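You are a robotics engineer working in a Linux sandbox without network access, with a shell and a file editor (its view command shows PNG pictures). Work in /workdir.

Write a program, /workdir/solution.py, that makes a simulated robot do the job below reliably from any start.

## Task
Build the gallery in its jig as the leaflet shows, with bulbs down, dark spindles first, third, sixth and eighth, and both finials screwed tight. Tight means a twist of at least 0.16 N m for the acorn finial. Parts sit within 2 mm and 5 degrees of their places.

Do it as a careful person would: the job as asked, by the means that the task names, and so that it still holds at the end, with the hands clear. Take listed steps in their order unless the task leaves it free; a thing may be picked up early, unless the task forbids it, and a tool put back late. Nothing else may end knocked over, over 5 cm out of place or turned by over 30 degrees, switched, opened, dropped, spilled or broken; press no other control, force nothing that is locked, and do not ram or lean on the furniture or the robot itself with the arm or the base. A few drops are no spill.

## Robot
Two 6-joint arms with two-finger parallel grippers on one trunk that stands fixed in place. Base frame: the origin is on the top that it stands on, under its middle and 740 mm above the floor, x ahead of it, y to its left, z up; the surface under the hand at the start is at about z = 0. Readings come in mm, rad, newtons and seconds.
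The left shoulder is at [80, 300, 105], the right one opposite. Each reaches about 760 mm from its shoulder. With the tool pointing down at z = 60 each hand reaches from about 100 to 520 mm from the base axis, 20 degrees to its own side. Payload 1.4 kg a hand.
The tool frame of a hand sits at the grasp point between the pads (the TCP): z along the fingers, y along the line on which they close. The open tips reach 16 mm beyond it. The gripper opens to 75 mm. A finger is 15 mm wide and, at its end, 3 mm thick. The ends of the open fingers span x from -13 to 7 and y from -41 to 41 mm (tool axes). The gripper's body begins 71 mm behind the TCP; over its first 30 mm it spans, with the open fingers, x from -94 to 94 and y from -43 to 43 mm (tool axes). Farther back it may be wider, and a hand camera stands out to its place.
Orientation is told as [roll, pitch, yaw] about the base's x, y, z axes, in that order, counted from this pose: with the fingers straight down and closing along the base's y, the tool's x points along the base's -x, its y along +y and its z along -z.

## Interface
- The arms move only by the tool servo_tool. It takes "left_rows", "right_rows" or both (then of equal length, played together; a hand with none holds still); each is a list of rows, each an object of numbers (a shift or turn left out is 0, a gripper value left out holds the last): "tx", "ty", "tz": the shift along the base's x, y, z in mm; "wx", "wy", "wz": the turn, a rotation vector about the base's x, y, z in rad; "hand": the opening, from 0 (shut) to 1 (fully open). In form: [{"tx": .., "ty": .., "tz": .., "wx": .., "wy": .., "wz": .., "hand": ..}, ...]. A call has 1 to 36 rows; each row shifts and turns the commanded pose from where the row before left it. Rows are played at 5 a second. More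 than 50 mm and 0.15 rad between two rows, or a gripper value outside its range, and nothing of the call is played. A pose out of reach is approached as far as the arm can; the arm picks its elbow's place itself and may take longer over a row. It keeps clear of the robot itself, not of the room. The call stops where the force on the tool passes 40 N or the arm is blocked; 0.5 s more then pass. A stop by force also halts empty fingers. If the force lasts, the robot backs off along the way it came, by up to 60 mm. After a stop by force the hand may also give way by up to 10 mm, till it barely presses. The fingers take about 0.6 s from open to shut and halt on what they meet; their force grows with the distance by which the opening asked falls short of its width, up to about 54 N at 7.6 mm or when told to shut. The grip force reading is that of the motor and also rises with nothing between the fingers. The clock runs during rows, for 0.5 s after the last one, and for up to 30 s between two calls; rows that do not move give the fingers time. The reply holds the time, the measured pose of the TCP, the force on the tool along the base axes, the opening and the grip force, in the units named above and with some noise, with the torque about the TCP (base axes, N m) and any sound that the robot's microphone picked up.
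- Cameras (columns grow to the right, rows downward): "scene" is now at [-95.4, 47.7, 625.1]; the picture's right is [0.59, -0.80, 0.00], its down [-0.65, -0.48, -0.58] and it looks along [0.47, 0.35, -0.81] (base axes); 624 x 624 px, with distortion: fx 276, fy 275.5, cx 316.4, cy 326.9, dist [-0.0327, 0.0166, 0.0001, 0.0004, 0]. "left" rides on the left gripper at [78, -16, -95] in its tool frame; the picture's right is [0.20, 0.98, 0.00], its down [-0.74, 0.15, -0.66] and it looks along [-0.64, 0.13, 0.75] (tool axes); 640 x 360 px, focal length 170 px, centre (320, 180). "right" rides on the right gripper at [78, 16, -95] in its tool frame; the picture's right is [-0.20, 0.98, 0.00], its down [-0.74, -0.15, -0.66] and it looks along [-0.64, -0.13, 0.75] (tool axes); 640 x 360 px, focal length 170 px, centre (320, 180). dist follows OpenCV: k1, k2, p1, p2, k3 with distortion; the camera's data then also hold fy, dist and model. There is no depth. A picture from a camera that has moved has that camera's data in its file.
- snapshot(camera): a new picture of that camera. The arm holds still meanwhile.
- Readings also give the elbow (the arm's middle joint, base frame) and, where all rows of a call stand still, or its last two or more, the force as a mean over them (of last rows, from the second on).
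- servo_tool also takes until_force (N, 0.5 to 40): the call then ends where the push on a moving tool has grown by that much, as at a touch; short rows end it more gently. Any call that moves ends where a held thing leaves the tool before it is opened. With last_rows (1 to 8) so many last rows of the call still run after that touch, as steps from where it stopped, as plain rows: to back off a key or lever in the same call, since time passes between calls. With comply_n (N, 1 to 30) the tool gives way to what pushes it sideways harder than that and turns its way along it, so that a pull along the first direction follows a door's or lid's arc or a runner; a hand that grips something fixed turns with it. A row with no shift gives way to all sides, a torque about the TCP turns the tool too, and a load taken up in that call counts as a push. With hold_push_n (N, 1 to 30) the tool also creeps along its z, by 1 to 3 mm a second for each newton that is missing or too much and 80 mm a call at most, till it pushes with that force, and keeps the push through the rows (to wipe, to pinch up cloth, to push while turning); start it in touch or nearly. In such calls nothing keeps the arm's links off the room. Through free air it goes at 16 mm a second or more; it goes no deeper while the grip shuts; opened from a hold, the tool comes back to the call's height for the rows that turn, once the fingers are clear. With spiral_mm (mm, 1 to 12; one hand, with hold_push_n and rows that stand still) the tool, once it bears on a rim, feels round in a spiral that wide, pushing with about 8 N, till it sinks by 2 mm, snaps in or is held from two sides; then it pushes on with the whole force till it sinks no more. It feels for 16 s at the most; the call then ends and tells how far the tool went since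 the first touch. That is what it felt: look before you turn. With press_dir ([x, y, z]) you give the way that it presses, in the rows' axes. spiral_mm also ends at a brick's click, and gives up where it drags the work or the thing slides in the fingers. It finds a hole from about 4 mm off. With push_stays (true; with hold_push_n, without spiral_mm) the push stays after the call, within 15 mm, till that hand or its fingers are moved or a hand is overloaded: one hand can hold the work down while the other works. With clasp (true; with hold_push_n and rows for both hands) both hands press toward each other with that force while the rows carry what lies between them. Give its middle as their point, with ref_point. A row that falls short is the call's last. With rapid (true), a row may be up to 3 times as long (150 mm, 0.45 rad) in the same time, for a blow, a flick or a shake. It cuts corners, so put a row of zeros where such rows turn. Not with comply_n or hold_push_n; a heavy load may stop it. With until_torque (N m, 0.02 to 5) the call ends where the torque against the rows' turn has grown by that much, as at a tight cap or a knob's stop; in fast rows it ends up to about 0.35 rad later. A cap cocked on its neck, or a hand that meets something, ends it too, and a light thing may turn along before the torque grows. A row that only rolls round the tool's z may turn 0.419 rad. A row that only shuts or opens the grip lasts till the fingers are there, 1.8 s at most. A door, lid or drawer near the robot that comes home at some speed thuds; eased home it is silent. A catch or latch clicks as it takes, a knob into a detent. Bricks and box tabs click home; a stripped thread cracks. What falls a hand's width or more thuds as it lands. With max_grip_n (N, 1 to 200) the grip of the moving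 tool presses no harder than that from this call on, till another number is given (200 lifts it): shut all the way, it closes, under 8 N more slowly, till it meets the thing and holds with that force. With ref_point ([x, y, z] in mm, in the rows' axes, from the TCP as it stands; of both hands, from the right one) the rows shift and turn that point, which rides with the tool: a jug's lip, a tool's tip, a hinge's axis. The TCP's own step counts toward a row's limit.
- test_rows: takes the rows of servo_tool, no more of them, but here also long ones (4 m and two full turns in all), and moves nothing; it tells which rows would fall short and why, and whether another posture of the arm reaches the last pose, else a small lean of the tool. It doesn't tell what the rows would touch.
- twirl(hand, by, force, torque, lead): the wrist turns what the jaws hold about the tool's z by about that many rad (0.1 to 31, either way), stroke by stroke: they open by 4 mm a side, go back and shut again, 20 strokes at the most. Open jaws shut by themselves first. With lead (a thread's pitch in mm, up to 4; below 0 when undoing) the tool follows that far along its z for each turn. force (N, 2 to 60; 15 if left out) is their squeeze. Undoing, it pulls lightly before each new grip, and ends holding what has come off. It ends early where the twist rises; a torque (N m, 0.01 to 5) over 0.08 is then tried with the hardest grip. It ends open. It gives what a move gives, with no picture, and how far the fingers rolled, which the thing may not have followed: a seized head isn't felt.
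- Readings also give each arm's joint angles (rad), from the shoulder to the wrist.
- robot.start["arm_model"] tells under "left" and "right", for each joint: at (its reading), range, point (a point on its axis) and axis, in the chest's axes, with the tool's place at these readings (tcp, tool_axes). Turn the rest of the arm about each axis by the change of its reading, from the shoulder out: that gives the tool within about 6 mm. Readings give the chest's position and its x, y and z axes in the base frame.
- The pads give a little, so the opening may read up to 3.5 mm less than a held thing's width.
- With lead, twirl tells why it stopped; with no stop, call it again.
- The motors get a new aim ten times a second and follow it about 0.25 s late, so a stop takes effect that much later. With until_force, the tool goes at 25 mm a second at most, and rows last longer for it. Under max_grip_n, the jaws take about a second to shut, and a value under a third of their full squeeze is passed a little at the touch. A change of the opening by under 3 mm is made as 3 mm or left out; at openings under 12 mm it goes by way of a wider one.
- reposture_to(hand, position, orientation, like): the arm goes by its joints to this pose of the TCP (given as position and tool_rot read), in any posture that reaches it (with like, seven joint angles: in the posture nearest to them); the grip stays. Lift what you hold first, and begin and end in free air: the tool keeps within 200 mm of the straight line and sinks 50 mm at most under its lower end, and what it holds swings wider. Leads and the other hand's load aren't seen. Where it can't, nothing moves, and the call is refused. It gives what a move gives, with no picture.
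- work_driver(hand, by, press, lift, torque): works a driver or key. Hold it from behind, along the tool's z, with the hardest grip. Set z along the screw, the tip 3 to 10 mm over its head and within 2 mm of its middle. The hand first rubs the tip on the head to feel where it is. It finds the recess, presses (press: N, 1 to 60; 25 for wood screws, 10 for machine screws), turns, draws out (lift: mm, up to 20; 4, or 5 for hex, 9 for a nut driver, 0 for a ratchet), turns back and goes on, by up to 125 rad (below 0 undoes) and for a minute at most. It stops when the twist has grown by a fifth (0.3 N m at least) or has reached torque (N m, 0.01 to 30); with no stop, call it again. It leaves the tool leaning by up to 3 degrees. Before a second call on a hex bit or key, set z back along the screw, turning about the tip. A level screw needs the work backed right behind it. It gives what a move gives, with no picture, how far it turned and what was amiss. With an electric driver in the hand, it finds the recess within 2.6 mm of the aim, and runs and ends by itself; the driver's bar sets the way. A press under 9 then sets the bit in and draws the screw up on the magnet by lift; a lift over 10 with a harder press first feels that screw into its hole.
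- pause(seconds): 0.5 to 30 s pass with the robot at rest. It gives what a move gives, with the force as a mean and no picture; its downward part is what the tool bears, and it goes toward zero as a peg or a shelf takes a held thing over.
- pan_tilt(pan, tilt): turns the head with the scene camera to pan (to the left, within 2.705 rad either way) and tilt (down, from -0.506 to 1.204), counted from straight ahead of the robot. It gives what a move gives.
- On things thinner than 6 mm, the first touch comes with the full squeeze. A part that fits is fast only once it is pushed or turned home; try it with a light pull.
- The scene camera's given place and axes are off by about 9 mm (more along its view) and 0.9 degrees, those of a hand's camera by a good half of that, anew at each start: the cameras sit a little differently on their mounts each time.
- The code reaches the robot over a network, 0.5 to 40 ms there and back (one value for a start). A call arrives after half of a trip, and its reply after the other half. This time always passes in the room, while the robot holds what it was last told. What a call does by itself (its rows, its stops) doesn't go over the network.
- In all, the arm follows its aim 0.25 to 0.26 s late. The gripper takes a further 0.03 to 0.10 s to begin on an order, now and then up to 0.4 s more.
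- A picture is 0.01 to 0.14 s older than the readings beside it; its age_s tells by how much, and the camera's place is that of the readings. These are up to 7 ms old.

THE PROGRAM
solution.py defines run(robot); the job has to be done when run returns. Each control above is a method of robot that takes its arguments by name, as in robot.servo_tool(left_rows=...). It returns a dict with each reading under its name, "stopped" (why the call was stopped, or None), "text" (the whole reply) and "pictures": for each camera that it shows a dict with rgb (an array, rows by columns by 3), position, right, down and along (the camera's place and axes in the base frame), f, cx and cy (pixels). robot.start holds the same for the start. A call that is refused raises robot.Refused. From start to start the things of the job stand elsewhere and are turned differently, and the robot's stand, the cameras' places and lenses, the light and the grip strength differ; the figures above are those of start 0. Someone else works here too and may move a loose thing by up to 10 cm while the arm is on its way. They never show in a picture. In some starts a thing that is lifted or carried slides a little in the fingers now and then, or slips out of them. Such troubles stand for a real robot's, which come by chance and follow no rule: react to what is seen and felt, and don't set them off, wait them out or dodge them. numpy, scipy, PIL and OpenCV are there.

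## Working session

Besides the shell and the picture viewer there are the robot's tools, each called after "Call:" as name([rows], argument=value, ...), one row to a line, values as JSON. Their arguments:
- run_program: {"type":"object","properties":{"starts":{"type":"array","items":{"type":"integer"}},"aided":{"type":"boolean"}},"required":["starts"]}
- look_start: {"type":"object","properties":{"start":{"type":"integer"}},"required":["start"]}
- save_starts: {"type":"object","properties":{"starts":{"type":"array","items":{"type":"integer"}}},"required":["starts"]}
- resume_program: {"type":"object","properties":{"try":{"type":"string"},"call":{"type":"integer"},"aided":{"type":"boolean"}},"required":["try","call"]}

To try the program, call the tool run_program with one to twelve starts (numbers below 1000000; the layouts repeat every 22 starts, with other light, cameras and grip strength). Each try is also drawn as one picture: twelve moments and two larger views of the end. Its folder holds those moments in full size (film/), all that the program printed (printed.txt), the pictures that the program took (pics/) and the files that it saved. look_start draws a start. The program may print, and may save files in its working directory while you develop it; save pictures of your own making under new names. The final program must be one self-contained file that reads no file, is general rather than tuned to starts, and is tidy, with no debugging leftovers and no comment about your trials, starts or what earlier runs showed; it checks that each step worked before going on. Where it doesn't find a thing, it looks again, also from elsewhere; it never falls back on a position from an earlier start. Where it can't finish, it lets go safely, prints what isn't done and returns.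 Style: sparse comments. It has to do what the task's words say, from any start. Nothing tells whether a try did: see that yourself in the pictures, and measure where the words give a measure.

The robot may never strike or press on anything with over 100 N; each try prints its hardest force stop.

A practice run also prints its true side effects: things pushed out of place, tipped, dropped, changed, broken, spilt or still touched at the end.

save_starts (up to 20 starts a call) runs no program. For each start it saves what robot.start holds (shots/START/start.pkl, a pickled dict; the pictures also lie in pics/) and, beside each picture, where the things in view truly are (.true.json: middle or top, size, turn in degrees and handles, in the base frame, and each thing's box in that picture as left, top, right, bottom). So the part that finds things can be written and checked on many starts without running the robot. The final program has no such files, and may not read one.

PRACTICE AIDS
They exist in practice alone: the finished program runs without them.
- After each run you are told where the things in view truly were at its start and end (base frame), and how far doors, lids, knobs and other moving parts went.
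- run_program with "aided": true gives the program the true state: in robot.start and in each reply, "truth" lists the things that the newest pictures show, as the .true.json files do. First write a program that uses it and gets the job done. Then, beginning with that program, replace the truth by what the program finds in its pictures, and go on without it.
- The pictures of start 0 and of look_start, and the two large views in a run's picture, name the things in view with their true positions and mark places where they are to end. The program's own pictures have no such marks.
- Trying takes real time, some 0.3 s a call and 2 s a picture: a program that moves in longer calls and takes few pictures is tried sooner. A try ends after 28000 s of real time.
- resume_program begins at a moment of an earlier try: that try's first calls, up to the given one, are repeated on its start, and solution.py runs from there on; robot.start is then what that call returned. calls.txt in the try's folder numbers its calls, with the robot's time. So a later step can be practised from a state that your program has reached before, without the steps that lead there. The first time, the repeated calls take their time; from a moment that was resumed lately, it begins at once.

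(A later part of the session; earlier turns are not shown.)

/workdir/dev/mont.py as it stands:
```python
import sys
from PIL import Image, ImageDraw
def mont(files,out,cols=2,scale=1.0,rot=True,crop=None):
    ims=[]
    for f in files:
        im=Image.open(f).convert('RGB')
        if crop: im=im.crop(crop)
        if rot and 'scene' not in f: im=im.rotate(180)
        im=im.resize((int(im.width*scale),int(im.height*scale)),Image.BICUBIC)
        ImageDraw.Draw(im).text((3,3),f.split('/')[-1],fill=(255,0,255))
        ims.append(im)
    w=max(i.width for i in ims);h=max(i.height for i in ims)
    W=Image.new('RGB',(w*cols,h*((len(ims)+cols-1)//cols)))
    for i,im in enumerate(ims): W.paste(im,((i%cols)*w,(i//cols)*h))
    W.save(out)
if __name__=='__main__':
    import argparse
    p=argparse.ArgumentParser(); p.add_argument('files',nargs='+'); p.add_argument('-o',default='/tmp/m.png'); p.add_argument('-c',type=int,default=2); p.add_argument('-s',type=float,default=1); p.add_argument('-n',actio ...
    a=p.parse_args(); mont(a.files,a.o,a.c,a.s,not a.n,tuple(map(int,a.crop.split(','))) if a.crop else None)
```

```bash
cd /workdir; grep -v "^PICK\|^  look .* t[0-9][0-9] " runs/025_start47/log.txt | tail -n +12 | cut -c1-220 | head -120
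```

```text
  look 16 [64] t162 [-0.2  0.3 -0.3  2.5  1.4  1.7] ji94 le86 *fo92 bo100 [-0.8 -0.  -1.1 -2.5  0.8 -2.3]
  also 16 [64] t162 [-0.2  0.3 -0.3  2.7  1.4  1.8] ji94 le86 *fo94 bo100 [-0.7 -0.  -1.3 -5.7  1.7 -2.9]
  look 17 [66] t163 [-0.1 -0.  -0.1  0.4  0.4 -0.5] ji100 le82 *fo90 bo100 [ 0.   0.  -0.1 -1.6  0.2 -0.3]
  also 17 [66] t163 [-0.1 -0.  -0.   0.4  0.3 -0.5] ji100 le82 *fo92 bo100 [ 0.3 -0.  -0.4 -4.1  3.7 -2.7]
    press [69] to z 48.3 miss [-0.9  0.5  0.3 12.7  5.   0.4] F [-0.  2. -1.] w 35.7
    press [70] to z 42.6 miss [-0.9  0.8  1.2 12.6  6.9  3. ] F [2. 1. 8.] w 35.7
    press [71] to z 39.8 miss [-1.3  0.6  3.6 10.5  3.   2.9] F [ 2.  2. 20.] w 35.7
    press [72] to z 44.9 miss [-1.   1.1 -1.  10.3  3.1  4.8] F [-3. -2.  2.] w 35.7
  look 18 [75] t173 [ 0.  -0.1 -0.1  0.4 -0.4 -1.2] ji87 le83 fo97 bo100 
LETGO foot rail left 0.1 [0.33 0.85 0.  ] match 0.97
CHECKPOINT foot rail call 75 t 173
PLAN spindle [149.  90.  51.] lean 0 left tilt 20 cost 0.2 z [ 0.17 -0.3  -0.94] yz -0.00 direct 0.1s
  look 19 [79] t181 [-0.1  0.1  0.4 -0.5 -1.5  0.9] ji94 st80 sp96 sp80 sp83 sp81 sp87 sp70 sp87 le88 fo84 
  look 20 [81] t183 [-0.1 -0.   0.  -0.1 -0.   0.3] ji92 st84 sp98 sp85 sp86 sp85 sp91 sp84 le95 fo84 
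  look 21 [90] t196 [-0.2  0.5 -0.   2.9  1.5  2.5] ji82 *sp64 le59 fo94 to87 bo95 fi59 fi80 [-0.2  0.3  0.3 -9.6 -8.8  3.4]
  also 21 [90] t196 [-0.2  0.5 -0.   2.8  1.6  2.4] ji82 *sp72 le59 fo91 to87 bo95 fi59 fi80 [  -3.9    1.4    7.   -22.1 -106.5    8.1]
  also 21 [90] t196 [-0.2  0.5 -0.   2.8  1.6  2.4] ji83 *sp68 le59 fo94 to87 bo95 fi59 fi80 [ 0.   0.   0.   0.  -0.  -0.1]
  look 22 [94] t202 [-0.2 -0.1 -0.   1.3  0.6  0.2] ji92 *sp68 le67 fo88 to96 bo97 fi62 fi83 [-0.3  0.   0.2  0.9  0.5 -0.2]
  also 22 [94] t202 [-0.2 -0.1 -0.   1.3  0.6  0.2] ji91 *sp70 le67 fo86 to96 bo97 fi62 fi83 [-0.3  0.1  0.3  0.5  1.1  0.1]
  also 22 [94] t202 [-0.2 -0.1 -0.   1.3  0.6  0.2] ji90 *sp70 le67 fo88 to96 bo100 fi62 fi87 [-0.   0.  -0.   0.1 -0.1  0.3]
  look 23 [96] t203 [-0.   0.  -0.   0.2 -0.4  0.6] ji90 *sp60 le61 fo82 to93 bo95 fi50 fi83 [-0.2  0.   0.1  0.6  1.1 -0.1]
  also 23 [96] t203 [-0.   0.   0.   0.2 -0.3  0.5] ji89 *sp65 le61 fo80 to93 bo97 fi56 fi87 [ 0.  -0.   0.   0.  -0.   0.1]
  also 23 [96] t203 [-0.   0.   0.   0.2 -0.3  0.5] ji89 *sp61 le61 fo80 to93 bo97 fi56 fi87 [ 0.  -0.   0.  -0.8  0.2  0.3]
    press [98] to z 119.2 miss [-0.3 -0.3  0.4 -1.1  2.5  0.7] F [-0. -0.  1.] w 12.5
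    press [99] to z 112.8 miss [-0.8 -0.8  3.8 -0.2 -1.4 -0.5] F [-1. -1. 18.] w 12.5
    press [100] to z 118.8 miss [ 0.7 -1.  -0.9 -1.  -1.9 -2.7] F [-1. -2. -2.] w 12.5
    press [101] to z 111.0 miss [-0.2 -0.7  4.6  1.5 -4.3 -4.7] F [ 0. -0. 20.] w 12.5
    press [102] to z 117.8 miss [-0.2  1.1 -0.3  3.8 -4.7 -2.5] F [-3. -2. -1.] w 12.5
    press [103] to z 110.7 miss [-0.9  1.   5.3  5.4 -4.4 -0.5] F [-1.  0. 19.] w 12.5
    press [104] to z 116.7 miss [-0.4  1.6  0.6  3.6 -3.8  0.7] F [-2. -1.  5.] w 12.5
  look 24 [107] t216 [-0.2  0.1 -0.3 -0.3  1.3 -0.2] ji92 sp38 le67 fo82 to97 bo95 po79 fi62 fi87 
  look 25 [110] t219 [ 0.2  0.3 -0.2  0.5  1.8  1.7] ji78 sp28 le100 fo84 to97 bo90 po86 po92 fi67 
LETGO spindle left 1.0 lost match 0.28
  look 26 [112] t221 [-0.1 -0.   0.2  0.3  0.6 -1.5] ji91 st90 sp82 le74 fo75 to91 bo83 po84 po88 fi80 
  look 27 [114] t223 [ 0.  -0.   0.1 -0.5  0.   0.7] ji88 st90 sp91 le76 fo70 to96 bo86 po81 po87 fi77 
  look 28 [116] t225 [ 0.4  0.3 -0.2  0.4  0.5  2. ] ji87 le100 fo91 to87 bo93 po83 fi63 fi63 
  look 29 [118] t226 [-0.  -0.1 -0.1 -0.3  0.7 -0.1] ji90 le100 fo91 to90 bo93 po80 fi63 fi63 
  look 30 [121] t235 [ 0.5  0.1  0.5 -0.7  1.5 -0.4] ji89 le95 fo78 to89 bo89 po90 po83 fi100 fi100 
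  look 31 [123] t238 [ 0.2 -0.1  0.  -1.1 -0.3 -0.7] le80 to87 bo76 po96 po95 fi80 
  look 32 [125] t240 [-0.5  0.1  0.2 -0.3  0.6  0.9] ji100 to50 bo53 po74 po51 fi92 fi100 
  look 33 [128] t254 [-0.  -0.   0.1 -1.   0.3  2.2] ji50 le72 fo52 to71 bo96 po80 fi62 fi55 
  [130] left hand out of reach, approached as far as the arm can: row 7 (row 7: the arm would meet the robot's body; short by 4.0 mm and 0.087 rad)
trouble: the arm was stopped on its way
  look 34 [132] t260 [ 0.   0.1 -0.  -0.2  1.3  0.1] ji94 st90 sp70 le76 fo71 to92 bo83 po86 po93 fi61 
  look 35 [134] t261 [ 0.1  0.1  0.  -0.1 -0.1 -2. ] ji93 st89 sp82 le76 fo73 to90 bo87 po86 po88 fi76 
  look 36 [136] t264 [ 0.5  0.2 -0.2 -0.1  0.4  1.8] ji84 le100 fo92 to90 bo98 po86 fi60 fi57 
  look 37 [138] t265 [ 0.1  0.  -0.   0.1  0.1  0.3] ji85 le100 fo90 to86 bo96 po85 fi63 fi63 
  look 38 [140] t272 [ 0.5 -0.   0.2 -0.4  0.9 -0. ] ji89 le100 fo82 to88 bo81 po88 po78 fi96 
  look 39 [142] t274 [ 0.2 -0.2  0.  -0.9 -0.2 -0.3] le65 to80 bo85 po100 po92 fi73 fi93 
  look 40 [144] t276 [-0.5  0.3  0.  -0.4  0.3  0.9] ji95 fo66 to63 bo57 po92 po65 fi100 fi96 
  look 41 [147] t291 [-0.  -0.   0.1 -0.5  0.4  2.2] ji43 le70 fo53 to70 bo98 po70 fi69 fi45 
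  [149] left hand out of reach, approached as far as the arm can: row 7 (row 7: the arm would meet the robot's body; short by 3.0 mm and 0.087 rad)
trouble: the arm was stopped on its way
  look 42 [151] t297 [-0.1  0.   0.  -0.1  0.9 -0.8] ji93 st91 le76 fo74 to89 bo82 po80 po93 fi50 
  look 43 [153] t298 [ 0.   0.   0.1  0.   0.1 -0. ] ji91 st90 le78 fo73 to90 bo80 po83 po94 fi58 
  look 44 [155] t301 [ 0.2  0.2 -0.1  0.3  0.6  1.7] ji90 le100 fo88 to89 bo93 po84 fi63 fi67 
  look 45 [157] t302 [ 0.  -0.  -0.  -0.1 -0.1 -1. ] ji84 le100 fo87 to90 bo91 po79 fi60 fi73 
  look 46 [160] t311 [ 0.5 -0.4  0.4 -1.4  1.  -1.1] ji87 le100 fo71 to88 bo81 po88 po81 fi96 
  look 47 [162] t313 [ 0.2 -0.1 -0.1 -0.3  0.1  0.2] le63 to86 bo87 po93 fi87 fi92 
  look 48 [164] t316 [-0.4  0.2  0.1 -1.8 -0.6  0.8] ji95 to58 bo52 po85 po72 fi100 fi92 
  look 49 [167] t330 [ 0.1 -0.   0.1  0.2 -0.6  2.5] ji46 le77 fo55 to71 bo100 po78 fi72 fi53 
  [169] left hand out of reach, approached as far as the arm can: row 7 (row 7: the arm would meet the robot's body; short by 4.0 mm and 0.087 rad)
trouble: the arm was stopped on its way
  look 50 [171] t336 [-0.  -0.1 -0.2 -0.8  0.4 -3.2] ji92 st91 le73 fo69 to89 bo81 po82 po93 fi71 
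  look 51 [173] t338 [-0.2  0.1  0.1  0.9  0.8  2.4] ji90 st93 le80 fo70 to74 bo82 po71 po82 fi68 
  look 52 [175] t340 [ 0.2 -0.  -0.2 -0.4  1.1 -3.5] ji87 le100 fo86 to90 bo94 po85 fi67 fi57 
  look 53 [177] t342 [ 0.1  0.1 -0.1  0.2  0.2  1.5] ji89 le100 fo87 to89 bo94 po85 fi57 fi57 
  look 54 [179] t349 [ 0.2 -0.1  0.1 -0.8  0.9 -0.1] ji88 le100 fo80 to90 bo81 po89 po81 fi92 
  look 55 [181] t352 [ 0.2 -0.  -0.4 -1.4  0.7 -0.4] le63 to86 bo84 po92 fi83 fi92 
  look 56 [183] t354 [-0.4 -0.1 -0.1 -1.3  1.   1.3] ji96 to60 bo60 po90 po73 fi100 fi100 
  look 57 [186] t371 [-0.   0.3  0.   0.5  0.4 -1.6] ji46 le73 fo55 to68 bo100 po84 fi72 fi50 
  [188] left hand out of reach, approached as far as the arm can: row 7 (row 7: the arm would meet the robot's body; short by 5.0 mm and 0.087 rad)
trouble: the arm was stopped on its way
  look 58 [190] t377 [-0.  -0.  -0.2  0.3  1.5 -1.8] ji92 st91 sp80 le80 fo73 to87 bo80 po80 po93 fi65 
  look 59 [192] t378 [-0.1 -0.1  0.1 -0.3 -0.4  1.8] ji89 st90 sp91 le78 fo74 to86 bo83 po79 po93 fi83 
  look 60 [194] t381 [ 0.4  0.2 -0.3 -0.3  0.8  1.4] ji82 le100 fo92 to87 bo93 po85 fi70 fi57 
  look 61 [196] t382 [ 0.   0.1 -0.1  0.2 -0.1  0.5] ji86 le100 fo90 to87 bo93 po86 fi63 fi67 
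  look 62 [198] t389 [ 0.4 -0.2  0.3 -0.6  0.6 -0. ] ji89 le100 fo80 to90 bo81 po89 po83 fi100 
  look 63 [200] t392 [ 0.2 -0.2 -0.  -0.8 -0.3 -0.4] le65 to88 bo85 po94 fi80 fi100 
  look 64 [202] t394 [-0.3  0.  -0.2 -1.1  1.2  1.4] ji95 to56 bo58 po92 po66 fi100 fi100 
  look 65 [205] t410 [ 0.   0.2  0.1 -0.1 -0.1  1. ] ji50 le72 fo56 to69 bo98 po84 fi75 fi48 
  [207] left hand out of reach, approached as far as the arm can: row 7 (row 7: the arm would meet the robot's body; short by 4.0 mm and 0.087 rad)
trouble: the arm was stopped on its way
  look 66 [209] t416 [-0.1 -0.  -0.  -0.3  1.2  1.2] ji93 st91 le78 fo78 to89 bo84 po79 po93 fi59 
  look 67 [211] t418 [ 0.   0.  -0.  -0.1 -0.1 -0.6] ji91 st90 sp70 le80 fo79 to95 bo83 po85 po89 fi68 
  look 68 [213] t420 [ 0.2  0.1 -0.2 -0.4  0.9  1.3] ji90 le100 fo89 to86 bo94 po85 fi57 fi63 
  look 69 [215] t422 [ 0.  -0.   0.   0.1 -0.2  0.2] ji90 le95 fo92 to87 bo94 po85 fi57 fi63 
  look 70 [218] t431 [ 0.3 -0.1  0.1 -0.7  0.6 -1.1] ji88 le100 fo71 to88 bo78 po86 po82 fi100 
  look 71 [220] t434 [ 0.1  0.1 -0.1 -0.6 -0.3  1.1] le63 to88 bo89 po94 fi83 fi90 
  look 72 [222] t436 [-0.4  0.   0.1 -1.4 -0.2 -0.7] ji92 to63 bo49 po92 po77 fi100 fi100 
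  look 73 [225] t452 [-0.   0.   0.2  0.6  0.1  1.3] ji49 le64 fo51 to72 bo96 po92 fi66 fi60 
  [227] left hand out of reach, approached as far as the arm can: row 7 (row 7: the arm would meet the robot's body; short by 3.0 mm and 0.087 rad)
trouble: the arm was stopped on its way
  look 74 [229] t458 [-0.1  0.1 -0.1 -0.1  1.6  0.7] ji92 st91 le80 fo77 to92 bo83 po86 po94 fi53 
  look 75 [231] t459 [ 0.  -0.  -0.  -0.3 -0.1 -1.6] ji93 st88 le78 fo74 to74 bo78 po80 po84 fi58 
  look 76 [233] t462 [ 0.4  0.2 -0.3 -0.4  1.5  1.7] ji83 le100 fo92 to92 bo94 po82 fi60 fi57 
  look 77 [235] t463 [ 0.1 -0.2 -0.   0.4 -1.  -1.6] ji85 le100 fo84 to87 bo98 po59 fi30 fi57 
  look 78 [237] t470 [ 0.3 -0.2  0.2 -1.3  0.9  0. ] ji87 le96 fo75 to87 bo81 po88 po85 fi100 
  look 79 [239] t473 [ 0.1 -0.2 -0.1 -0.9  0.9 -0.7] le63 to91 bo85 po91 fi87 fi92 
  look 80 [241] t475 [-0.2 -0.4  0.  -1.2  0.7 -0.1] ji95 to59 bo54 po85 po70 fi100 fi100 
  look 81 [244] t491 [ 0.   0.1  0.1  0.7 -0.2  1.4] ji51 le73 fo53 to69 bo98 po85 fi75 fi52 
  [246] left hand out of reach, approached as far as the arm can: row 7 (row 7: the arm would meet the robot's body; short by 4.0 mm and 0.087 rad)
trouble: the arm was stopped on its way
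  look 82 [248] t497 [-0.2 -0.1 -0.2 -0.7  1.6  3.3] ji92 st91 le80 fo78 to93 bo83 po84 po90 fi47 
  look 83 [250] t499 [ 0.2  0.1  0.  -0.3 -0.5 -3.3] ji93 st84 le82 fo74 to87 bo81 po60 po84 fi77 
  look 84 [252] t501 [ 0.3  0.2 -0.2  0.   1.   1.3] ji85 le100 fo90 to87 bo89 po86 fi70 fi60 
  look 85 [254] t502 [ 0.  -0.  -0.  -0.1  0.  -0.4] ji87 le100 fo89 to90 bo96 po84 fi70 fi60 
  look 86 [257] t512 [ 0.4 -0.2  0.2 -0.5  0.3 -1.3] ji90 le100 fo79 to87 bo81 po85 po82 fi96 
  look 87 [259] t514 [ 0.1 -0.  -0.1 -0.6  0.1  0.8] le74 to89 bo83 po93 fi87 fi100 
  look 88 [261] t517 [-0.4 -0.2  0.  -1.2  0.5 -0.1] ji95 to58 bo58 po84 po73 fi100 fi96 
  look 89 [264] t533 [ 0.   0.1  0.1  0.3 -0.3  1. ] ji44 le77 fo59 to71 bo98 po92 fi66 fi58 
  [266] left hand out of reach, approached as far as the arm can: row 7 (row 7: the arm would meet the robot's body; short by 4.0 mm and 0.087 rad)
trouble: the arm was stopped on its way
  look 90 [268] t539 [-0.2 -0.1 -0.1 -0.5  0.9  1.1] ji92 st95 le80 fo77 to93 bo85 po79 po94 fi62 
  look 91 [270] t540 [-0.  -0.   0.1  0.  -0.2 -0.3] ji92 st88 le80 fo74 to91 bo85 po81 po94 fi71 
  look 92 [272] t542 [ 0.2  0.  -0.2 -0.3  0.9  0.6] ji83 le100 fo90 to87 bo91 po85 fi63 fi67 
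  look 93 [274] t544 [ 0.  -0.  -0.1  0.2  0.1  0.2] ji85 le100 fo90 to89 bo91 po84 fi63 fi73 
  look 94 [276] t551 [ 0.4  0.   0.2  0.3 -0.2 -0.2] ji84 le100 fo79 to87 bo81 po88 po77 fi100 
  look 95 [278] t554 [ 0.3 -0.3 -0.1 -1.5  0.  -0.8] le60 to87 bo87 po100 po93 fi83 fi93 
  look 96 [280] t556 [-0.4 -0.   0.  -1.2  0.7  1.4] ji96 to59 bo61 po86 po72 fi100 fi100 
```

View /workdir/runs/025_start44/film.png

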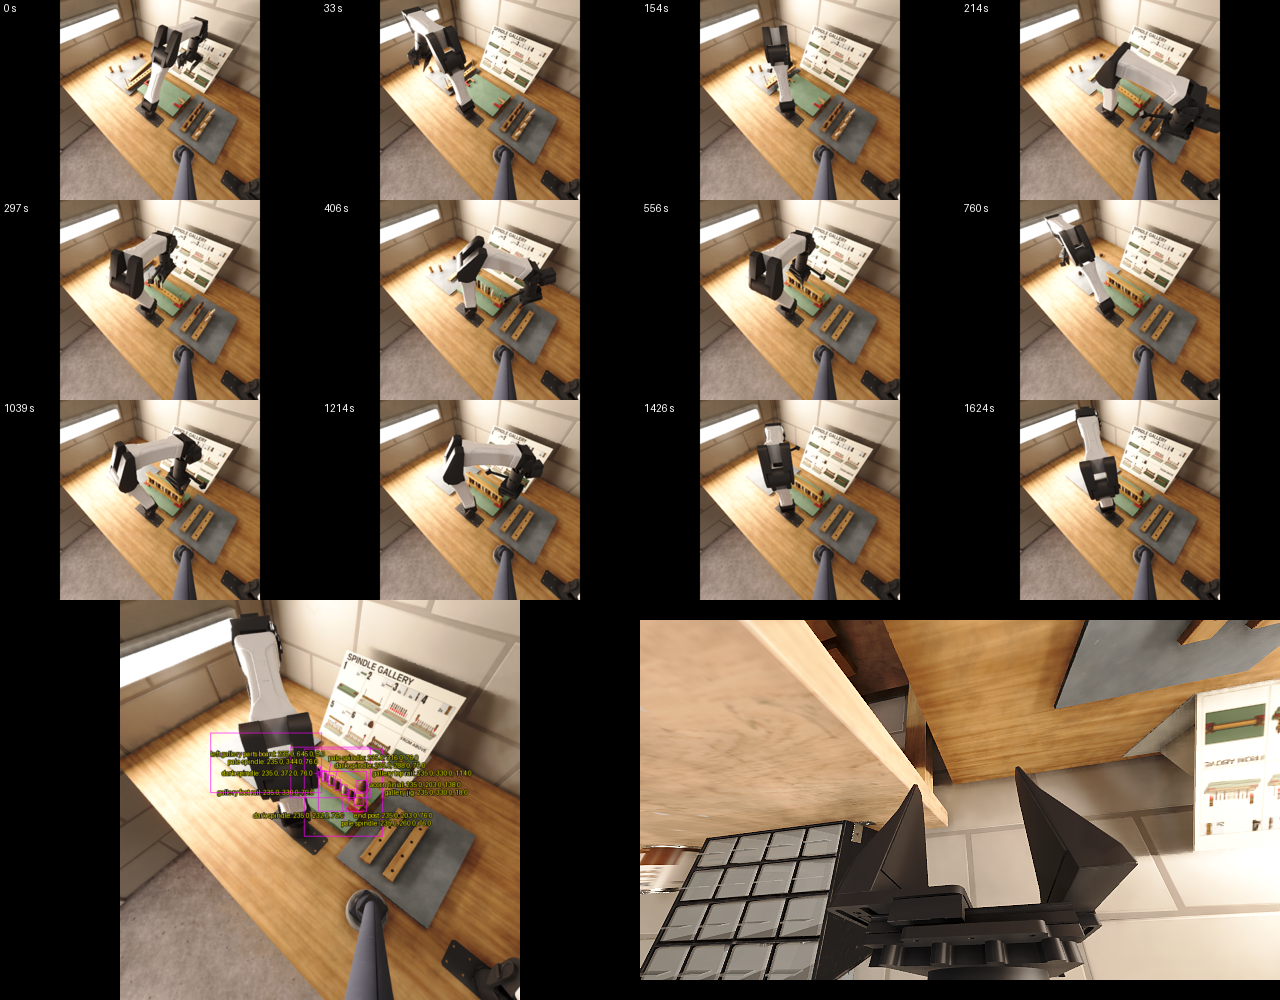

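```bash
cd /workdir; d=runs/025_start47; python dev/mont.py $d/ov020.jpg $d/ov021.jpg $d/ov023.jpg $d/ov024.jpg $d/ov025.jpg $d/ov026.jpg -n -s 1 -c 3 --crop 350,200,950,720 -o /tmp/m.png; grep -n "PICK spindle" $d/log.txt | head -8
```

```text
67:PICK spindle [221. 597.  17.] axis [-1.    0.02 -0.02] lean 91 rating 0.64 62 59 69 69 4.2s
71:PICK spindle [252. 598.  17.] axis [ 1.   -0.02 -0.02] lean 91 rating 0.50 51 52 68 71 30 41 37 3.8s
72:PICK spindle [ 92. 435.   8.] axis [-0.38  0.92 -0.04] lean 92 rating 0.89 88 92 95 5.9s
80:PICK spindle [264. 598.  17.] axis [-1.    0.   -0.02] lean 91 rating 0.65 62 67 67 69 4.2s
84:PICK spindle [275. 598.  17.] axis [-1.   -0.05 -0.02] lean 91 rating 0.49 66 58 64 65 26 37 35 4.8s
85:PICK spindle [ 92. 435.   8.] axis [-0.38  0.92 -0.04] lean 92 rating 0.86 87 89 91 5.8s
93:PICK spindle [258. 595.  17.] axis [ 1.    0.05 -0.02] lean 91 rating 0.64 58 60 69 72 4.1s
97:PICK spindle [271. 598.  17.] axis [-1.   -0.04 -0.02] lean 91 rating 0.52 62 65 68 69 27 39 38 4.4s
```

View /tmp/m.png

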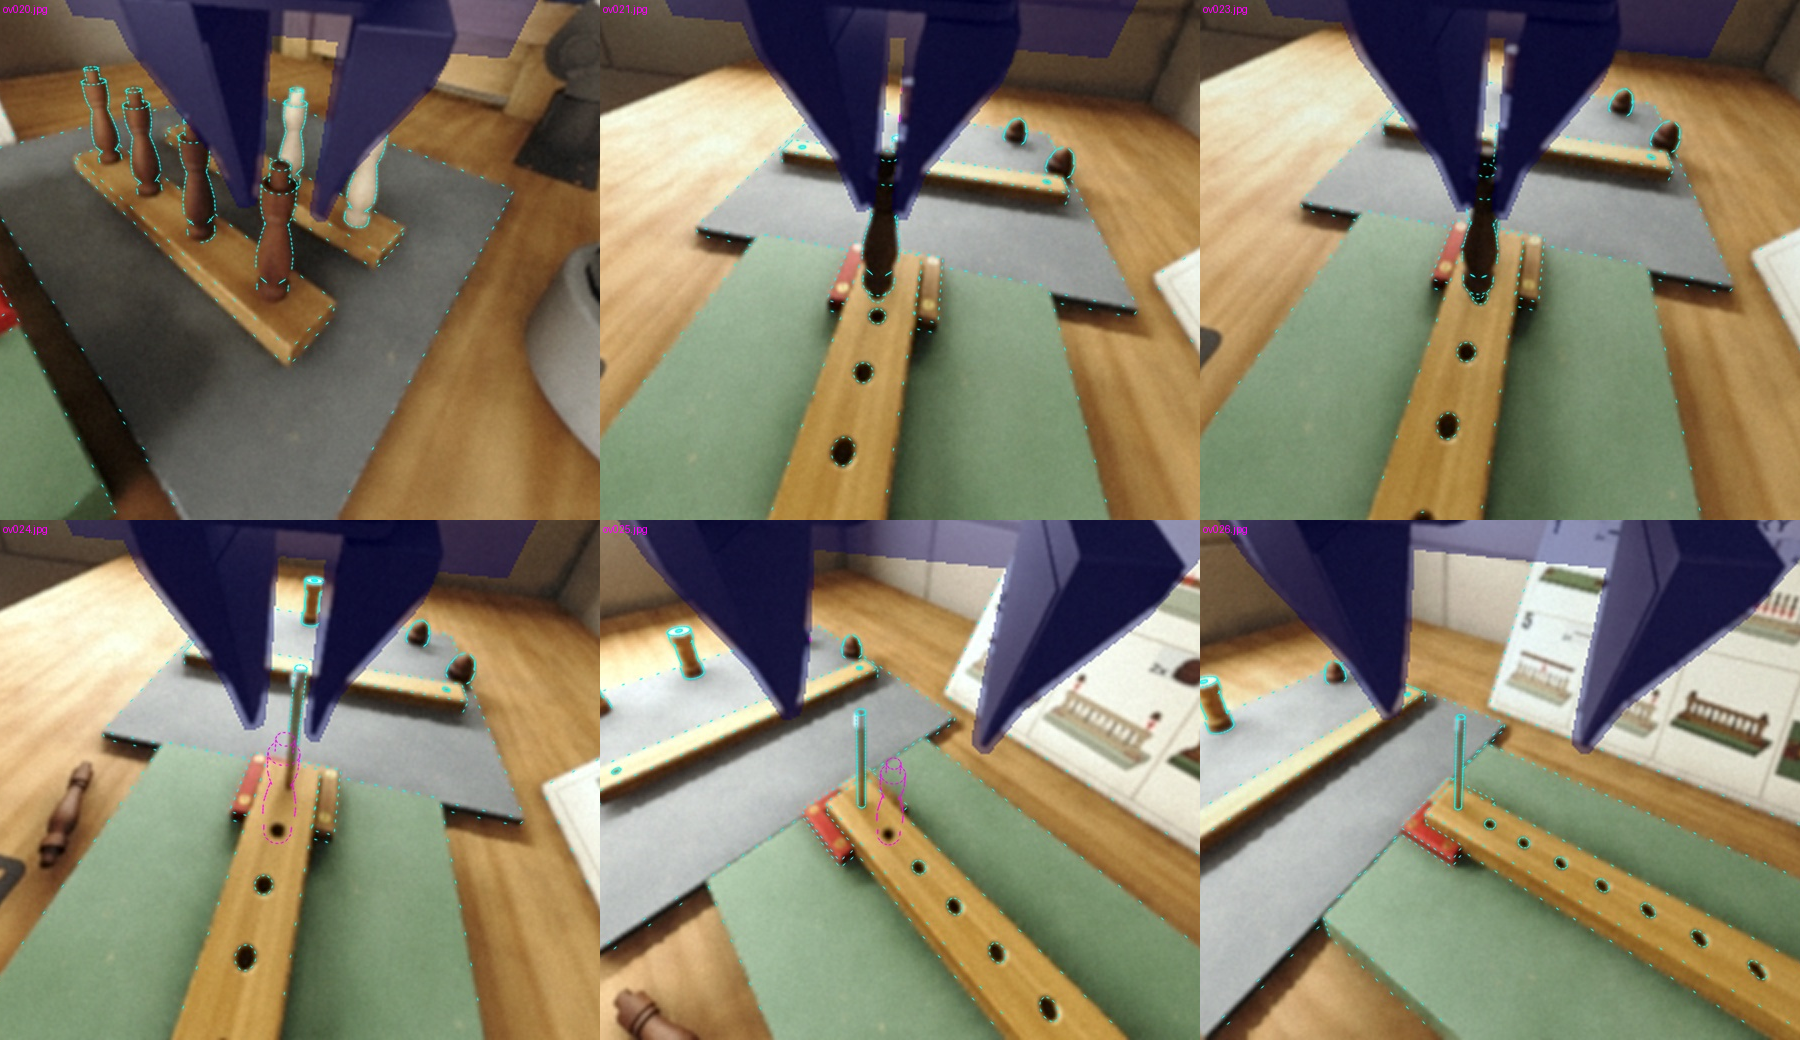

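```bash
cd /workdir; d=runs/025_start44; grep -E "^(PLAN|LETGO|CHECK|trouble|STROKE|PICK)|\*sp|\*po|\*fi|\*to|stopped|  \[" $d/log.txt | sed -E 's/ (ji|st|le|bo|fo|to|fi|po|sp)[0-9]+//g; s/ t[0-9]+ \[[^]]*\]//' | tail -n +14 | cut -c1-130 | head -230
```

```text
PLAN foot rail [231. 549.  62.] lean 0 left tilt 0 cost 0.0 z [ 0.  0. -1.] yz 0.00 direct 0.1s
LETGO foot rail left 0.5 [0.58 1.38 0.  ] match 0.97
CHECKPOINT foot rail call 74 t 172
PLAN spindle [128.  79.  51.] lean 0 left tilt 20 cost 0.2 z [ 0.09 -0.33 -0.94] yz -0.00 direct 0.1s
  look 21 [90] *sp91 [-0.5  0.3 -0.1 -7.9 -5.5  2.8]
  also 21 [90] *sp85 [ -2.1   0.6   2.5  -9.6 -43.4   3.2]
  look 22 [92] *sp94 [ 0.3  0.  -0.2 -1.2  6.7  0.4]
LETGO spindle left -1.0 [ 0.16 -0.54  0.  ] match 0.91
CHECKPOINT spindle 8 call 101 t 207
PLAN spindle [129.   4.  51.] lean 0 left tilt 10 cost 0.0 z [ 0.05 -0.17 -0.98] yz 0.00 direct 0.1s
  look 26 [117] *sp81 [-0.2 -0.5 -0.1  6.9  3.4 -1.2]
  also 26 [117] *sp76 [ 3.4 -2.  -0.4 27.1 64.6 -4.7]
  look 27 [119] *sp75 [ 0.1 -0.1 -0.1  0.4  1.5 -0.1]
  also 27 [119] *sp77 [ 3.  -1.  -0.7 14.1 53.4 -0.8]
LETGO spindle left -0.7 [ 0.47 -0.37  0.  ] match 0.84
CHECKPOINT spindle 7 call 128 t 242
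PLAN spindle [183.  80.  51.] lean 0 left tilt 10 cost 0.0 z [ 0.09 -0.15 -0.98] yz -0.00 direct 0.1s
  look 31 [143] *sp96 [ 0.1  0.3 -0.2 -5.5  5.4  1. ]
  look 32 [145] *sp94 [ 0.6 -0.   0.   0.5 11.5 -0.1]
LETGO spindle left -1.0 [ 0.25 -0.76  0.  ] match 0.93
CHECKPOINT spindle 6 call 157 t 276
PLAN spindle [184.   5.  51.] lean 0 left tilt 10 cost 0.0 z [ 0.09 -0.15 -0.98] yz -0.00 direct 0.1s
  look 36 [174] *sp75 [-0.6  0.4 -0.2 -5.1 -4.2  0.9]
  also 36 [174] *sp76 [-0.7  0.7 -0.3 -9.9 -8.7  1.6]
  look 37 [176] *sp77 [-0.1  0.1 -0.  -2.6 -3.2  0.4]
  also 37 [176] *sp76 [-0.3  0.3  0.1 -6.2 -5.3  1. ]
LETGO spindle left -1.1 [0.12 0.35 0.01] match 0.92
CHECKPOINT spindle 5 call 184 t 307
PLAN spindle [239.   6.  51.] lean 0 left tilt 10 cost 0.0 z [ 0.09 -0.15 -0.98] yz -0.00 direct 0.1s
  look 41 [197] *sp91 [-1.   0.5 -0.7 -4.5  8.1  0.8]
  also 41 [197] *sp91 [ -0.8   0.7  -1.7 -10.2  -1.2   1.6]
  look 42 [199] *sp91 [-0.4  0.1 -0.1 -2.3 -6.8  0.4]
  also 42 [199] *sp96 [ -0.5   0.3  -0.2  -6.1 -10.6   1.2]
LETGO spindle left -1.5 [0.25 0.17 0.01] match 0.94
CHECKPOINT spindle 4 call 208 t 334
PLAN spindle [237.  81.  51.] lean 0 left tilt 10 cost 0.0 z [ 0.13 -0.12 -0.98] yz 0.00 direct 0.1s
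  look 46 [224] *sp98 [-0.1  0.2 -0.  -4.1 -3.6  0.7]
  look 47 [226] *sp92 [ 0.1  0.   0.   0.1  1.2 -0. ]
  also 47 [226] *sp91 [ 0.1 -0.   0.1  0.4  1.7 -0. ]
  look 48 [232] *sp91 [-0.1  0.  -0.1 -0.8 -3.4  0.1]
  also 48 [232] *sp94 [-0.   0.  -0.3 -1.7 -6.   0. ]
LETGO spindle left -0.7 [ 0.08 -0.59  0.  ] match 0.90
CHECKPOINT spindle 3 call 241 t 368
PLAN spindle [294.   7.  51.] lean 0 left tilt 10 cost 0.0 z [ 0.13 -0.13 -0.98] yz -0.00 direct 0.2s
  look 52 [257] *sp91 [ 0.3  0.2  0.2 -4.9 -7.6  0.8]
  also 52 [257] *sp91 [ 0.1  0.4  0.5 -7.7 -6.9  1.4]
  look 53 [259] *sp91 [-0.1  0.  -0.  -1.  -2.6  0.2]
  also 53 [259] *sp91 [-0.   0.1 -0.1 -2.2 -4.4  0.2]
LETGO spindle left -0.3 [0.05 0.16 0.01] match 0.93
CHECKPOINT spindle 2 call 268 t 398
PLAN spindle [292.  82.  51.] lean 0 left tilt 20 cost 0.2 z [ 0.25 -0.24 -0.94] yz 0.00 direct 0.2s
  look 57 [284] *sp92 [-0.  -0.2  0.   2.1  2.9 -0.8]
  also 57 [284] *sp92 [-0.1 -0.2  0.2  3.2  5.2 -1.2]
  look 58 [286] *sp92 [-0.1 -0.1  0.1  1.8 -1.3 -0.6]
  also 58 [286] *sp94 [-0.2 -0.2  0.2  4.1 -0.4 -1.6]
LETGO spindle left -0.8 [0.19 0.19 0.01] match 0.95
CHECKPOINT spindle 1 call 298 t 428
PLAN post [181. 734.  39.] lean 0 left tilt 20 cost 0.2 z [ 0.12  0.32 -0.94] yz 0.00 direct 0.1s
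  look 62 [312] *po72 [ 0.2 -0.   0.3  5.4 -0.3 -2. ]
  also 62 [312] *po70 [ 0.  0.  0.  0. -0.  0.]
  also 62 [312] *po71 [0.  0.  0.  0.1 0.1 0.1]
  look 63 [314] *po70 [-0.1 -0.   0.1  1.8  0.5 -0.6]
  also 63 [314] *po72 [-0.  0.  0.  0. -0.  0.]
  also 63 [314] *po69 [-0.  0.  0. -0. -0.  0.]
LETGO post left -0.7 [0.51 0.71 0.03] match 0.86
CHECKPOINT post 1 call 336 t 474
PLAN post [125. 780.  39.] lean 0 left tilt 20 cost 0.2 z [ 0.07  0.34 -0.94] yz 0.00 direct 0.1s
  look 67 [352] *po87 [-0.1 -0.2 -0.1  1.9  7.1 -0.7]
  also 67 [352] *po88 [-0.2 -0.3  0.1  3.7 12.7 -1.3]
  look 68 [354] *po84 [ 0.  -0.   0.   0.7  2.4 -0.3]
  also 68 [354] *po83 [ 0.  -0.1  0.2  1.7  5.7 -0.7]
LETGO post left -0.8 [0.54 0.63 0.01] match 0.88
CHECKPOINT post 2 call 377 t 520
PLAN top rail [297. 618.  17.] lean 0 left tilt 10 cost 0.0 z [ 0.17  0.02 -0.98] yz -0.00 direct 0.0s
  look 72 [393] *to89 [ 0.2 -0.9  0.9 -6.9 -2.6 -2.2]
  also 72 [393] *to97 [ -0.2  -0.8   1.6 -10.   -5.3  -0.7]
  look 73 [397] *to100 [-0.2  0.   0.3  2.2 -1.9  1. ]
  look 74 [399] *to84 [-0.1  0.   0.3  1.  -1.4  0.6]
  also 74 [399] *to97 [-0.1  0.1  0.8  3.  -5.8  2.4]
  look 75 [405] *to100 [-0.2 -0.  -0.1 -1.6  2.1 -1.3]
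LETGO top rail left -1.9 [0.26 0.96 0.  ] match 0.77
CHECKPOINT top rail call 416 t 561
PLAN finial [348. 769.  25.] lean 0 left tilt 30 cost 0.4 z [ 0.24  0.43 -0.87] yz -0.00 direct 0.1s
  look 79 [431] *fi83 [ 0.5 -0.2  0.2 -0.9  2.9  0.5]
  also 79 [431] *fi100 [  2.3  -0.2  -0.7   0.4 142.9  -0.5]
  look 80 [435] *fi91 [ 0.5 -0.  -0.5  1.5 19.6 -1.4]
  also 80 [435] *fi91 [ 0.9 -0.1 -1.   3.9 32.7 -3.1]
  look 81 [437] *fi95 [ 0.3 -0.  -0.3  0.4  9.1 -0.3]
  look 82 [442] *fi100 [ 0.1 -0.  -0.2  1.   2.1 -0.8]
  look 83 [448] *fi100 [ 0.2 -0.  -0.1 -0.4  5.8  0.4]
  look 84 [456] *fi86 [ 0.1 -0.  -0.1  0.2  1.7 -0.2]
  also 84 [456] *fi91 [ 0.3 -0.  -0.3  1.1  1.6 -0.9]
  look 85 [462] *fi100 [ 0.1 -0.  -0.1  0.1  2.  -0. ]
  look 86 [468] *fi100 [ 0.2 -0.  -0.2  0.6 14.  -1.1]
  look 87 [472] *fi100 [ 0.1 -0.  -0.2  0.4 11.3 -0.6]
  look 88 [479] *fi100 [ 0.2 -0.  -0.1  1.   9.6 -1.3]
  look 89 [483] *fi100 [ 0.  -0.  -0.   0.2  3.3 -0.1]
  look 90 [491] *fi95 [ 0.1 -0.  -0.1  1.1  6.9 -1.5]
  look 91 [495] *fi95 [ 0.1 -0.  -0.   0.6  2.7 -0.5]
  look 92 [503] *fi91 [ 0.1  0.  -0.  -0.9  1.7  1.3]
  also 92 [503] *fi91 [ 0.2  0.  -0.1 -4.1  4.3  3.7]
trouble: the finial does not go in
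  look 93 [511] *fi95 [-0.1 -0.  -0.1  1.4 -3.5 -1.5]
  look 94 [513] *fi100 [ 0.1 -0.  -0.1  0.7  3.7 -0.7]
  look 95 [518] *fi100 [-0.1 -0.   0.   0.2 -2.9 -0.3]
  look 96 [525] *fi100 [ 0.1 -0.  -0.   0.7  1.9 -0.8]
  look 97 [533] *fi100 [-0.  -0.   0.   0.1 -2.5 -0.2]
  look 98 [541] *fi100 [ 0.  -0.  -0.1 -0.1  3.3  0.1]
  look 99 [549] *fi95 [ 0.  -0.  -0.   1.5 -2.5 -1.4]
  look 100 [557] *fi100 [ 0.1 -0.  -0.1  0.4  5.2 -0.4]
  look 101 [565] *fi100 [-0.  -0.  -0.   1.1 -2.3 -1.1]
  look 102 [571] *fi95 [-0.  -0.   0.1 -0.2 -4.6 -0.1]
  look 103 [575] *fi100 [-0.  -0.  -0.1  0.5  3.3 -0.4]
  look 104 [582] *fi95 [-0.1 -0.   0.  -0.  -3.  -0. ]
  look 105 [587] *fi91 [ 0.1 -0.  -0.1  0.5  1.7 -0.4]
  also 105 [587] *fi91 [ 0.2 -0.  -0.1  1.6  4.8 -1.8]
trouble: the finial does not go in
  look 106 [595] *fi91 [ -0.5   0.    0.6  -3.2 -41.6   0.5]
  also 106 [595] *fi95 [  -1.7    0.1    1.5   -9.5 -105.1    4.5]
LETGO finial left 6.3 lost match 1.00
PICK finial [152. 709.  25.] axis [0. 0. 1.] lean 0 rating 0.96 100 100 100 100 3.0s
PICK finial [152. 709.  25.] axis [0. 0. 1.] lean 0 rating 0.98 100 100 100 100 100 100 100 3.5s
PLAN finial [152. 709.  25.] lean 0 left tilt 20 cost 0.2 z [ 0.04  0.34 -0.94] yz 0.00 direct 0.2s
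  look 117 [644] *fi89 [-1.3 -0.1 -1.1 -0.4  7.   0.2]
  also 117 [644] *fi95 [-0.3 -0.1 -1.9 -0.4 56.1  0.5]
  look 118 [648] *fi100 [ 0.2 -0.  -0.1  2.5 15.5 -1.1]
  look 119 [650] *fi86 [ 0.2 -0.  -0.   1.3 17.8 -0.5]
  also 119 [650] *fi95 [  1.9  -0.1  -0.7   4.7 148.2  -2.8]
  look 120 [655] *fi95 [-0.  -0.1 -0.1  2.9  1.5 -1.5]
  look 121 [660] *fi95 [ 0.  -0.  -0.   1.9  7.7 -0.9]
  look 122 [667] *fi95 [ 0.2  0.  -0.1 -0.6  8.9  0. ]
  look 123 [672] *fi95 [-0.  -0.  -0.1  0.5  0.8 -0.3]
  look 124 [676] *fi100 [-0.  -0.  -0.   1.3 -1.4 -0.8]
  look 125 [680] *fi100 [-0.  -0.   0.   0.6 -3.4 -0.4]
  look 126 [687] *fi100 [ 0.   0.  -0.  -0.1  2.4  0. ]
  look 127 [695] *fi100 [-0.1 -0.   0.   0.8 -2.6 -0.5]
  look 128 [702] *fi100 [ 0.1  0.  -0.  -0.3  3.8  0.1]
  look 129 [706] *fi100 [-0.  -0.  -0.   0.8 -0.8 -0.5]
  look 130 [712] *fi100 [ 0.  -0.   0.   0.3  0.5 -0.2]
trouble: the finial does not go in
  look 131 [719] *fi95 [ 0.1  0.  -0.1 -0.2  9.7 -0.1]
  look 132 [721] *fi100 [-0.1 -0.   0.   0.2 -3.8 -0.1]
  look 133 [728] *fi100 [ 0.1  0.  -0.  -0.   3.2 -0. ]
  look 134 [732] *fi100 [ 0.   0.  -0.   0.  -0.6 -0. ]
  look 135 [736] *fi95 [-0.  -0.  -0.   0.5 -1.8 -0.3]
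  look 136 [740] *fi95 [-0.  -0.   0.   0.2 -1.  -0.1]
  look 137 [744] *fi95 [ 0.  -0.   0.   0.3 -0.  -0.2]
  look 138 [752] *fi100 [ 0.1  0.  -0.  -0.1  2.4  0. ]
  look 139 [757] *fi95 [-0.  -0.  -0.   0.2  0.8 -0.1]
  look 140 [764] *fi95 [ 0.1  0.  -0.1 -0.5  7.2  0.2]
  look 141 [768] *fi100 [-0.   0.  -0.   0.1 -0.9 -0.1]
  look 142 [772] *fi100 [ 0.1  0.  -0.1 -0.6  8.   0.3]
  look 143 [776] *fi100 [-0.1 -0.  -0.   0.1 -2.9 -0.1]
trouble: the finial does not go in
trouble: there is no place to put the finial down
  look 144 [784] *fi100 [ 0.1  0.  -0.   0.1  1.3 -0.2]
  look 145 [786] *fi100 [-0.1  0.   0.  -0.2 -3.5  0.1]
  look 146 [791] *fi100 [ 0.   0.   0.  -0.1 -0.6  0.1]
  look 147 [796] *fi100 [-0.  -0.  -0.  -0.1 -1.2  0.1]
  look 148 [803] *fi100 [ 0.   0.   0.  -0.1  0.6  0.1]
  look 149 [809] *fi100 [ 0.1  0.  -0.1 -0.3  8.2  0.2]
  look 150 [816] *fi95 [-0.   0.  -0.1  0.2 -5.4 -0.1]
  look 151 [820] *fi100 [ 0.   0.   0.  -0.1  0.7  0.1]
  look 152 [824] *fi100 [-0.   0.   0.  -0.1 -0.4  0.1]
  look 153 [828] *fi95 [ 0.1  0.  -0.  -0.2  5.5  0.1]
  look 154 [835] *fi90 [-0.   0.   0.1 -0.1 -6.9  0.1]
  also 154 [835] *fi90 [ -0.1  -0.    0.1   0.2 -17.1  -0.2]
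  look 155 [841] *fi100 [-0.1 -0.  -0.  -0.1  0.1  0. ]
  look 156 [849] *fi100 [-0.   0.   0.  -0.  -3.8  0. ]
trouble: the finial does not go in
trouble: there is no place to put the finial down
  look 157 [856] *fi100 [ 0.   0.  -0.   0.2  2.7 -0.1]
  look 158 [858] *fi100 [-0.1 -0.   0.   0.2 -4.5 -0.3]
  look 159 [862] *fi100 [-0.  -0.   0.  -0.  -1.3 -0. ]
  look 160 [868] *fi100 [-0.1 -0.   0.   0.5 -2.4 -0.4]
  look 161 [872] *fi100 [-0.1 -0.   0.1  0.1 -4.5 -0.2]
  look 162 [876] *fi95 [-0.  -0.   0.  -0.1 -3.8 -0.1]
  look 163 [880] *fi100 [-0.  -0.   0.   0.1 -0.6 -0.2]
  look 164 [887] *fi95 [ 0.2  0.  -0.  -0.3 11.8  0.2]
  look 165 [891] *fi95 [ 0.1  0.  -0.1 -0.2  6.4  0.1]
  look 166 [899] *fi100 [ 0.   0.  -0.   0.1 -0.  -0.1]
  look 167 [905] *fi100 [ 0.   0.  -0.  -0.4  1.8  0.3]
  look 168 [912] *fi100 [-0.  -0.  -0.   0.2 -4.5 -0.2]
LETGO finial left -1.0 [0.12 1.01 0.  ] match 0.89
STROKE left tilt 0 span 3.75
CHECKPOINT finial 1 call 1084 t 1240
PLAN finial [424. 756.  14.] lean 90 left tilt -90 cost 4.5 z [ 0.09  0.24 -0.97] yz -0.26 STOP [164. 700.  23.] [-1.  0.  0.] 1.8
trouble: the finial is not where it was
PICK finial [422. 740.  12.] axis [ 0.91 -0.23 -0.34] lean 110 rating 0.94 97 95 98 93 3.2s
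PICK finial [422. 739.  12.] axis [ 0.91 -0.23 -0.34] lean 110 rating 0.91 97 95 98 92 73 93 95 4.0s
PLAN finial [422. 739.  12.] lean 110 left tilt -110 cost 4.5 z [ 0.08  0.24 -0.97] yz -0.25 STOP [164. 700.  23.] [-1.  0.  0.] 2
  look 195 [1122] *fi100 [-0.2  0.1 -0.3 -0.2  5.1  0.6]
LETGO finial left -0.7 lost match 1.00
PICK finial [147. 701.  23.] axis [-1.  0. -0.] lean 90 rating 0.97 100 100 100 98 3.2s
PICK finial [147. 701.  23.] axis [-1.    0.01 -0.01] lean 90 rating 0.97 100 100 100 98 100 100 91 3.7s
PLAN finial [147. 701.  23.] lean 90 left tilt 50 cost 1.0 z [ 0.65 -0.01 -0.76] yz 0.00 direct 0.0s
  look 206 [1154] *fi91 [ 0.4 -0.1  0.2  0.8 -3.1 -0.9]
  also 206 [1154] *fi91 [  0.3  -0.2   0.2   3.  -12.5  -3.7]
  look 207 [1156] *fi77 [ 0.  -0.  -0.1  0.7  0.4 -0.9]
  also 207 [1156] *fi83 [ 0.2 -0.1 -0.3  1.1  9.4 -1.3]
  look 208 [1162] *fi91 [ -0.1  -0.1   0.    2.2 -10.   -2.6]
  also 208 [1162] *fi91 [ -0.1  -0.2   0.    4.5 -16.7  -5.8]
LETGO finial left -1.6 [0.37 0.53 0.02] match 0.95
STROKE left tilt 0 span 4.20
CHECKPOINT finial 2 call 1356 t 1618
```

```bash
cd /workdir; d=runs/025_start44; sed -n '/look 77 /,/look 84 /p' $d/log.txt | cut -c1-170; sed -n '/CHECKPOINT finial 1/,/PICK/p' $d/log.txt | cut -c1-170;  python dev/mont.py $d/ov078.jpg $d/ov079.jpg $d/ov081.jpg $d/ov092.jpg $d/ov106.jpg $d/ov117.jpg $d/ov118.jpg $d/ov119.jpg -n -s 2 -c 4 --crop 530,310,770,550 -o /tmp/m.png
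```

```text
  look 77 [420] t567 [-0.1  0.1 -0.6 -0.6  1.4  0.8] bo89 fi94 fi90 
  look 78 [423] t570 [ 0.1  0.3  0.2  1.2 -0.5  1. ] bo94 fi100 fi97 
  look 79 [431] t581 [ 0.  -0.1  0.3  0.4  0.4 -1.1] ji83 st96 sp85 sp96 sp88 sp89 sp90 sp100 le71 fo65 to15 po74 *fi83 [ 0.5 -0.2  0.2 -0.9  2.9  0.5]
  also 79 [431] t581 [ 0.1 -0.1  0.3  0.4  0.4 -1. ] ji83 st96 sp88 sp96 sp88 sp89 sp90 sp100 le73 fo65 to11 po74 *fi100 [  2.3  -0.2  -0.7   0.4 142.9  -0.5]
  look 80 [435] t586 [ 0.2 -0.1  0.1  0.1 -1.  -0.2] ji74 st96 sp96 sp91 sp89 sp88 sp95 le59 fo85 to71 po67 *fi91 [ 0.5 -0.  -0.5  1.5 19.6 -1.4]
  also 80 [435] t586 [ 0.2 -0.1  0.1  0.1 -0.9 -0.3] ji74 st95 sp96 sp91 sp89 sp89 sp95 le59 fo84 to72 po67 *fi91 [ 0.9 -0.1 -1.   3.9 32.7 -3.1]
  look 81 [437] t588 [ 0.3  0.  -0.1  0.5 -0.6  0.7] ji98 st97 sp78 sp85 sp87 sp98 sp98 le56 fo76 to71 po61 *fi95 [ 0.3 -0.  -0.3  0.4  9.1 -0.3]
    press [440] to z 145.7 miss [  2.4   1.5   4.9  -7.9 -18.3  -0.4] F [-1.  1.  7.] w 26.2
  look 82 [442] t592 [-0.2  0.  -0.2  0.2  0.3 -1.2] st95 sp85 sp87 sp97 sp93 sp100 le57 fo81 to73 po59 *fi100 [ 0.1 -0.  -0.2  1.   2.1 -0.8]
    press [446] to z 144.5 miss [  4.8   1.    6.1 -13.4 -29.1   5.4] F [-0.  0.  5.] w 26.2
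  look 83 [448] t596 [ 0.2  0.2  0.   0.3 -1.7  3.4] ji83 st98 sp89 sp93 sp92 sp98 sp100 le61 fo69 to71 po69 *fi100 [ 0.2 -0.  -0.1 -0.4  5.8  0.4]
    press [454] to z 146.1 miss [  2.7   2.2   4.7  -2.8 -18.8   2.1] F [-1. -0.  6.] w 26.2
  look 84 [456] t603 [ 0.   0.1 -0.1  0.9 -0.3  1.2] st97 sp86 sp91 sp95 sp93 sp98 le59 fo72 to81 po67 *fi86 [ 0.1 -0.  -0.1  0.2  1.7 -0.2]
CHECKPOINT finial 1 call 1084 t 1240
PLAN finial [424. 756.  14.] lean 90 left tilt -90 cost 4.5 z [ 0.09  0.24 -0.97] yz -0.26 STOP [164. 700.  23.] [-1.  0.  0.] 1.8s
  look 184 [1089] t1254 [ 0.   0.4  1.3  3.6 -2.5  0.7] fi96 
  look 185 [1092] t1259 [0. 0. 0. 0. 0. 0.] ji17 sp0 sp0 sp0 sp0 sp0 sp0 sp0 fo0 to21 bo0 po0 fi0 
trouble: the finial is not where it was
  look 186 [1095] t1265 [ 0.6 -0.4  0.5  1.1 -1.2 -5. ] le50 bo100 
  look 187 [1097] t1267 [ 0.1 -0.1  0.4  2.5  0.3 -3.7] le92 bo94 
  look 188 [1099] t1269 [ 0.4 -0.5  0.1  0.1 -0.4 -2. ] bo100 
  look 189 [1101] t1271 [ 0.  -0.2 -0.2 -0.8  0.7 -0.3] bo97 
PICK finial [422. 740.  12.] axis [ 0.91 -0.23 -0.34] lean 110 rating 0.94 97 95 98 93 3.2s
```

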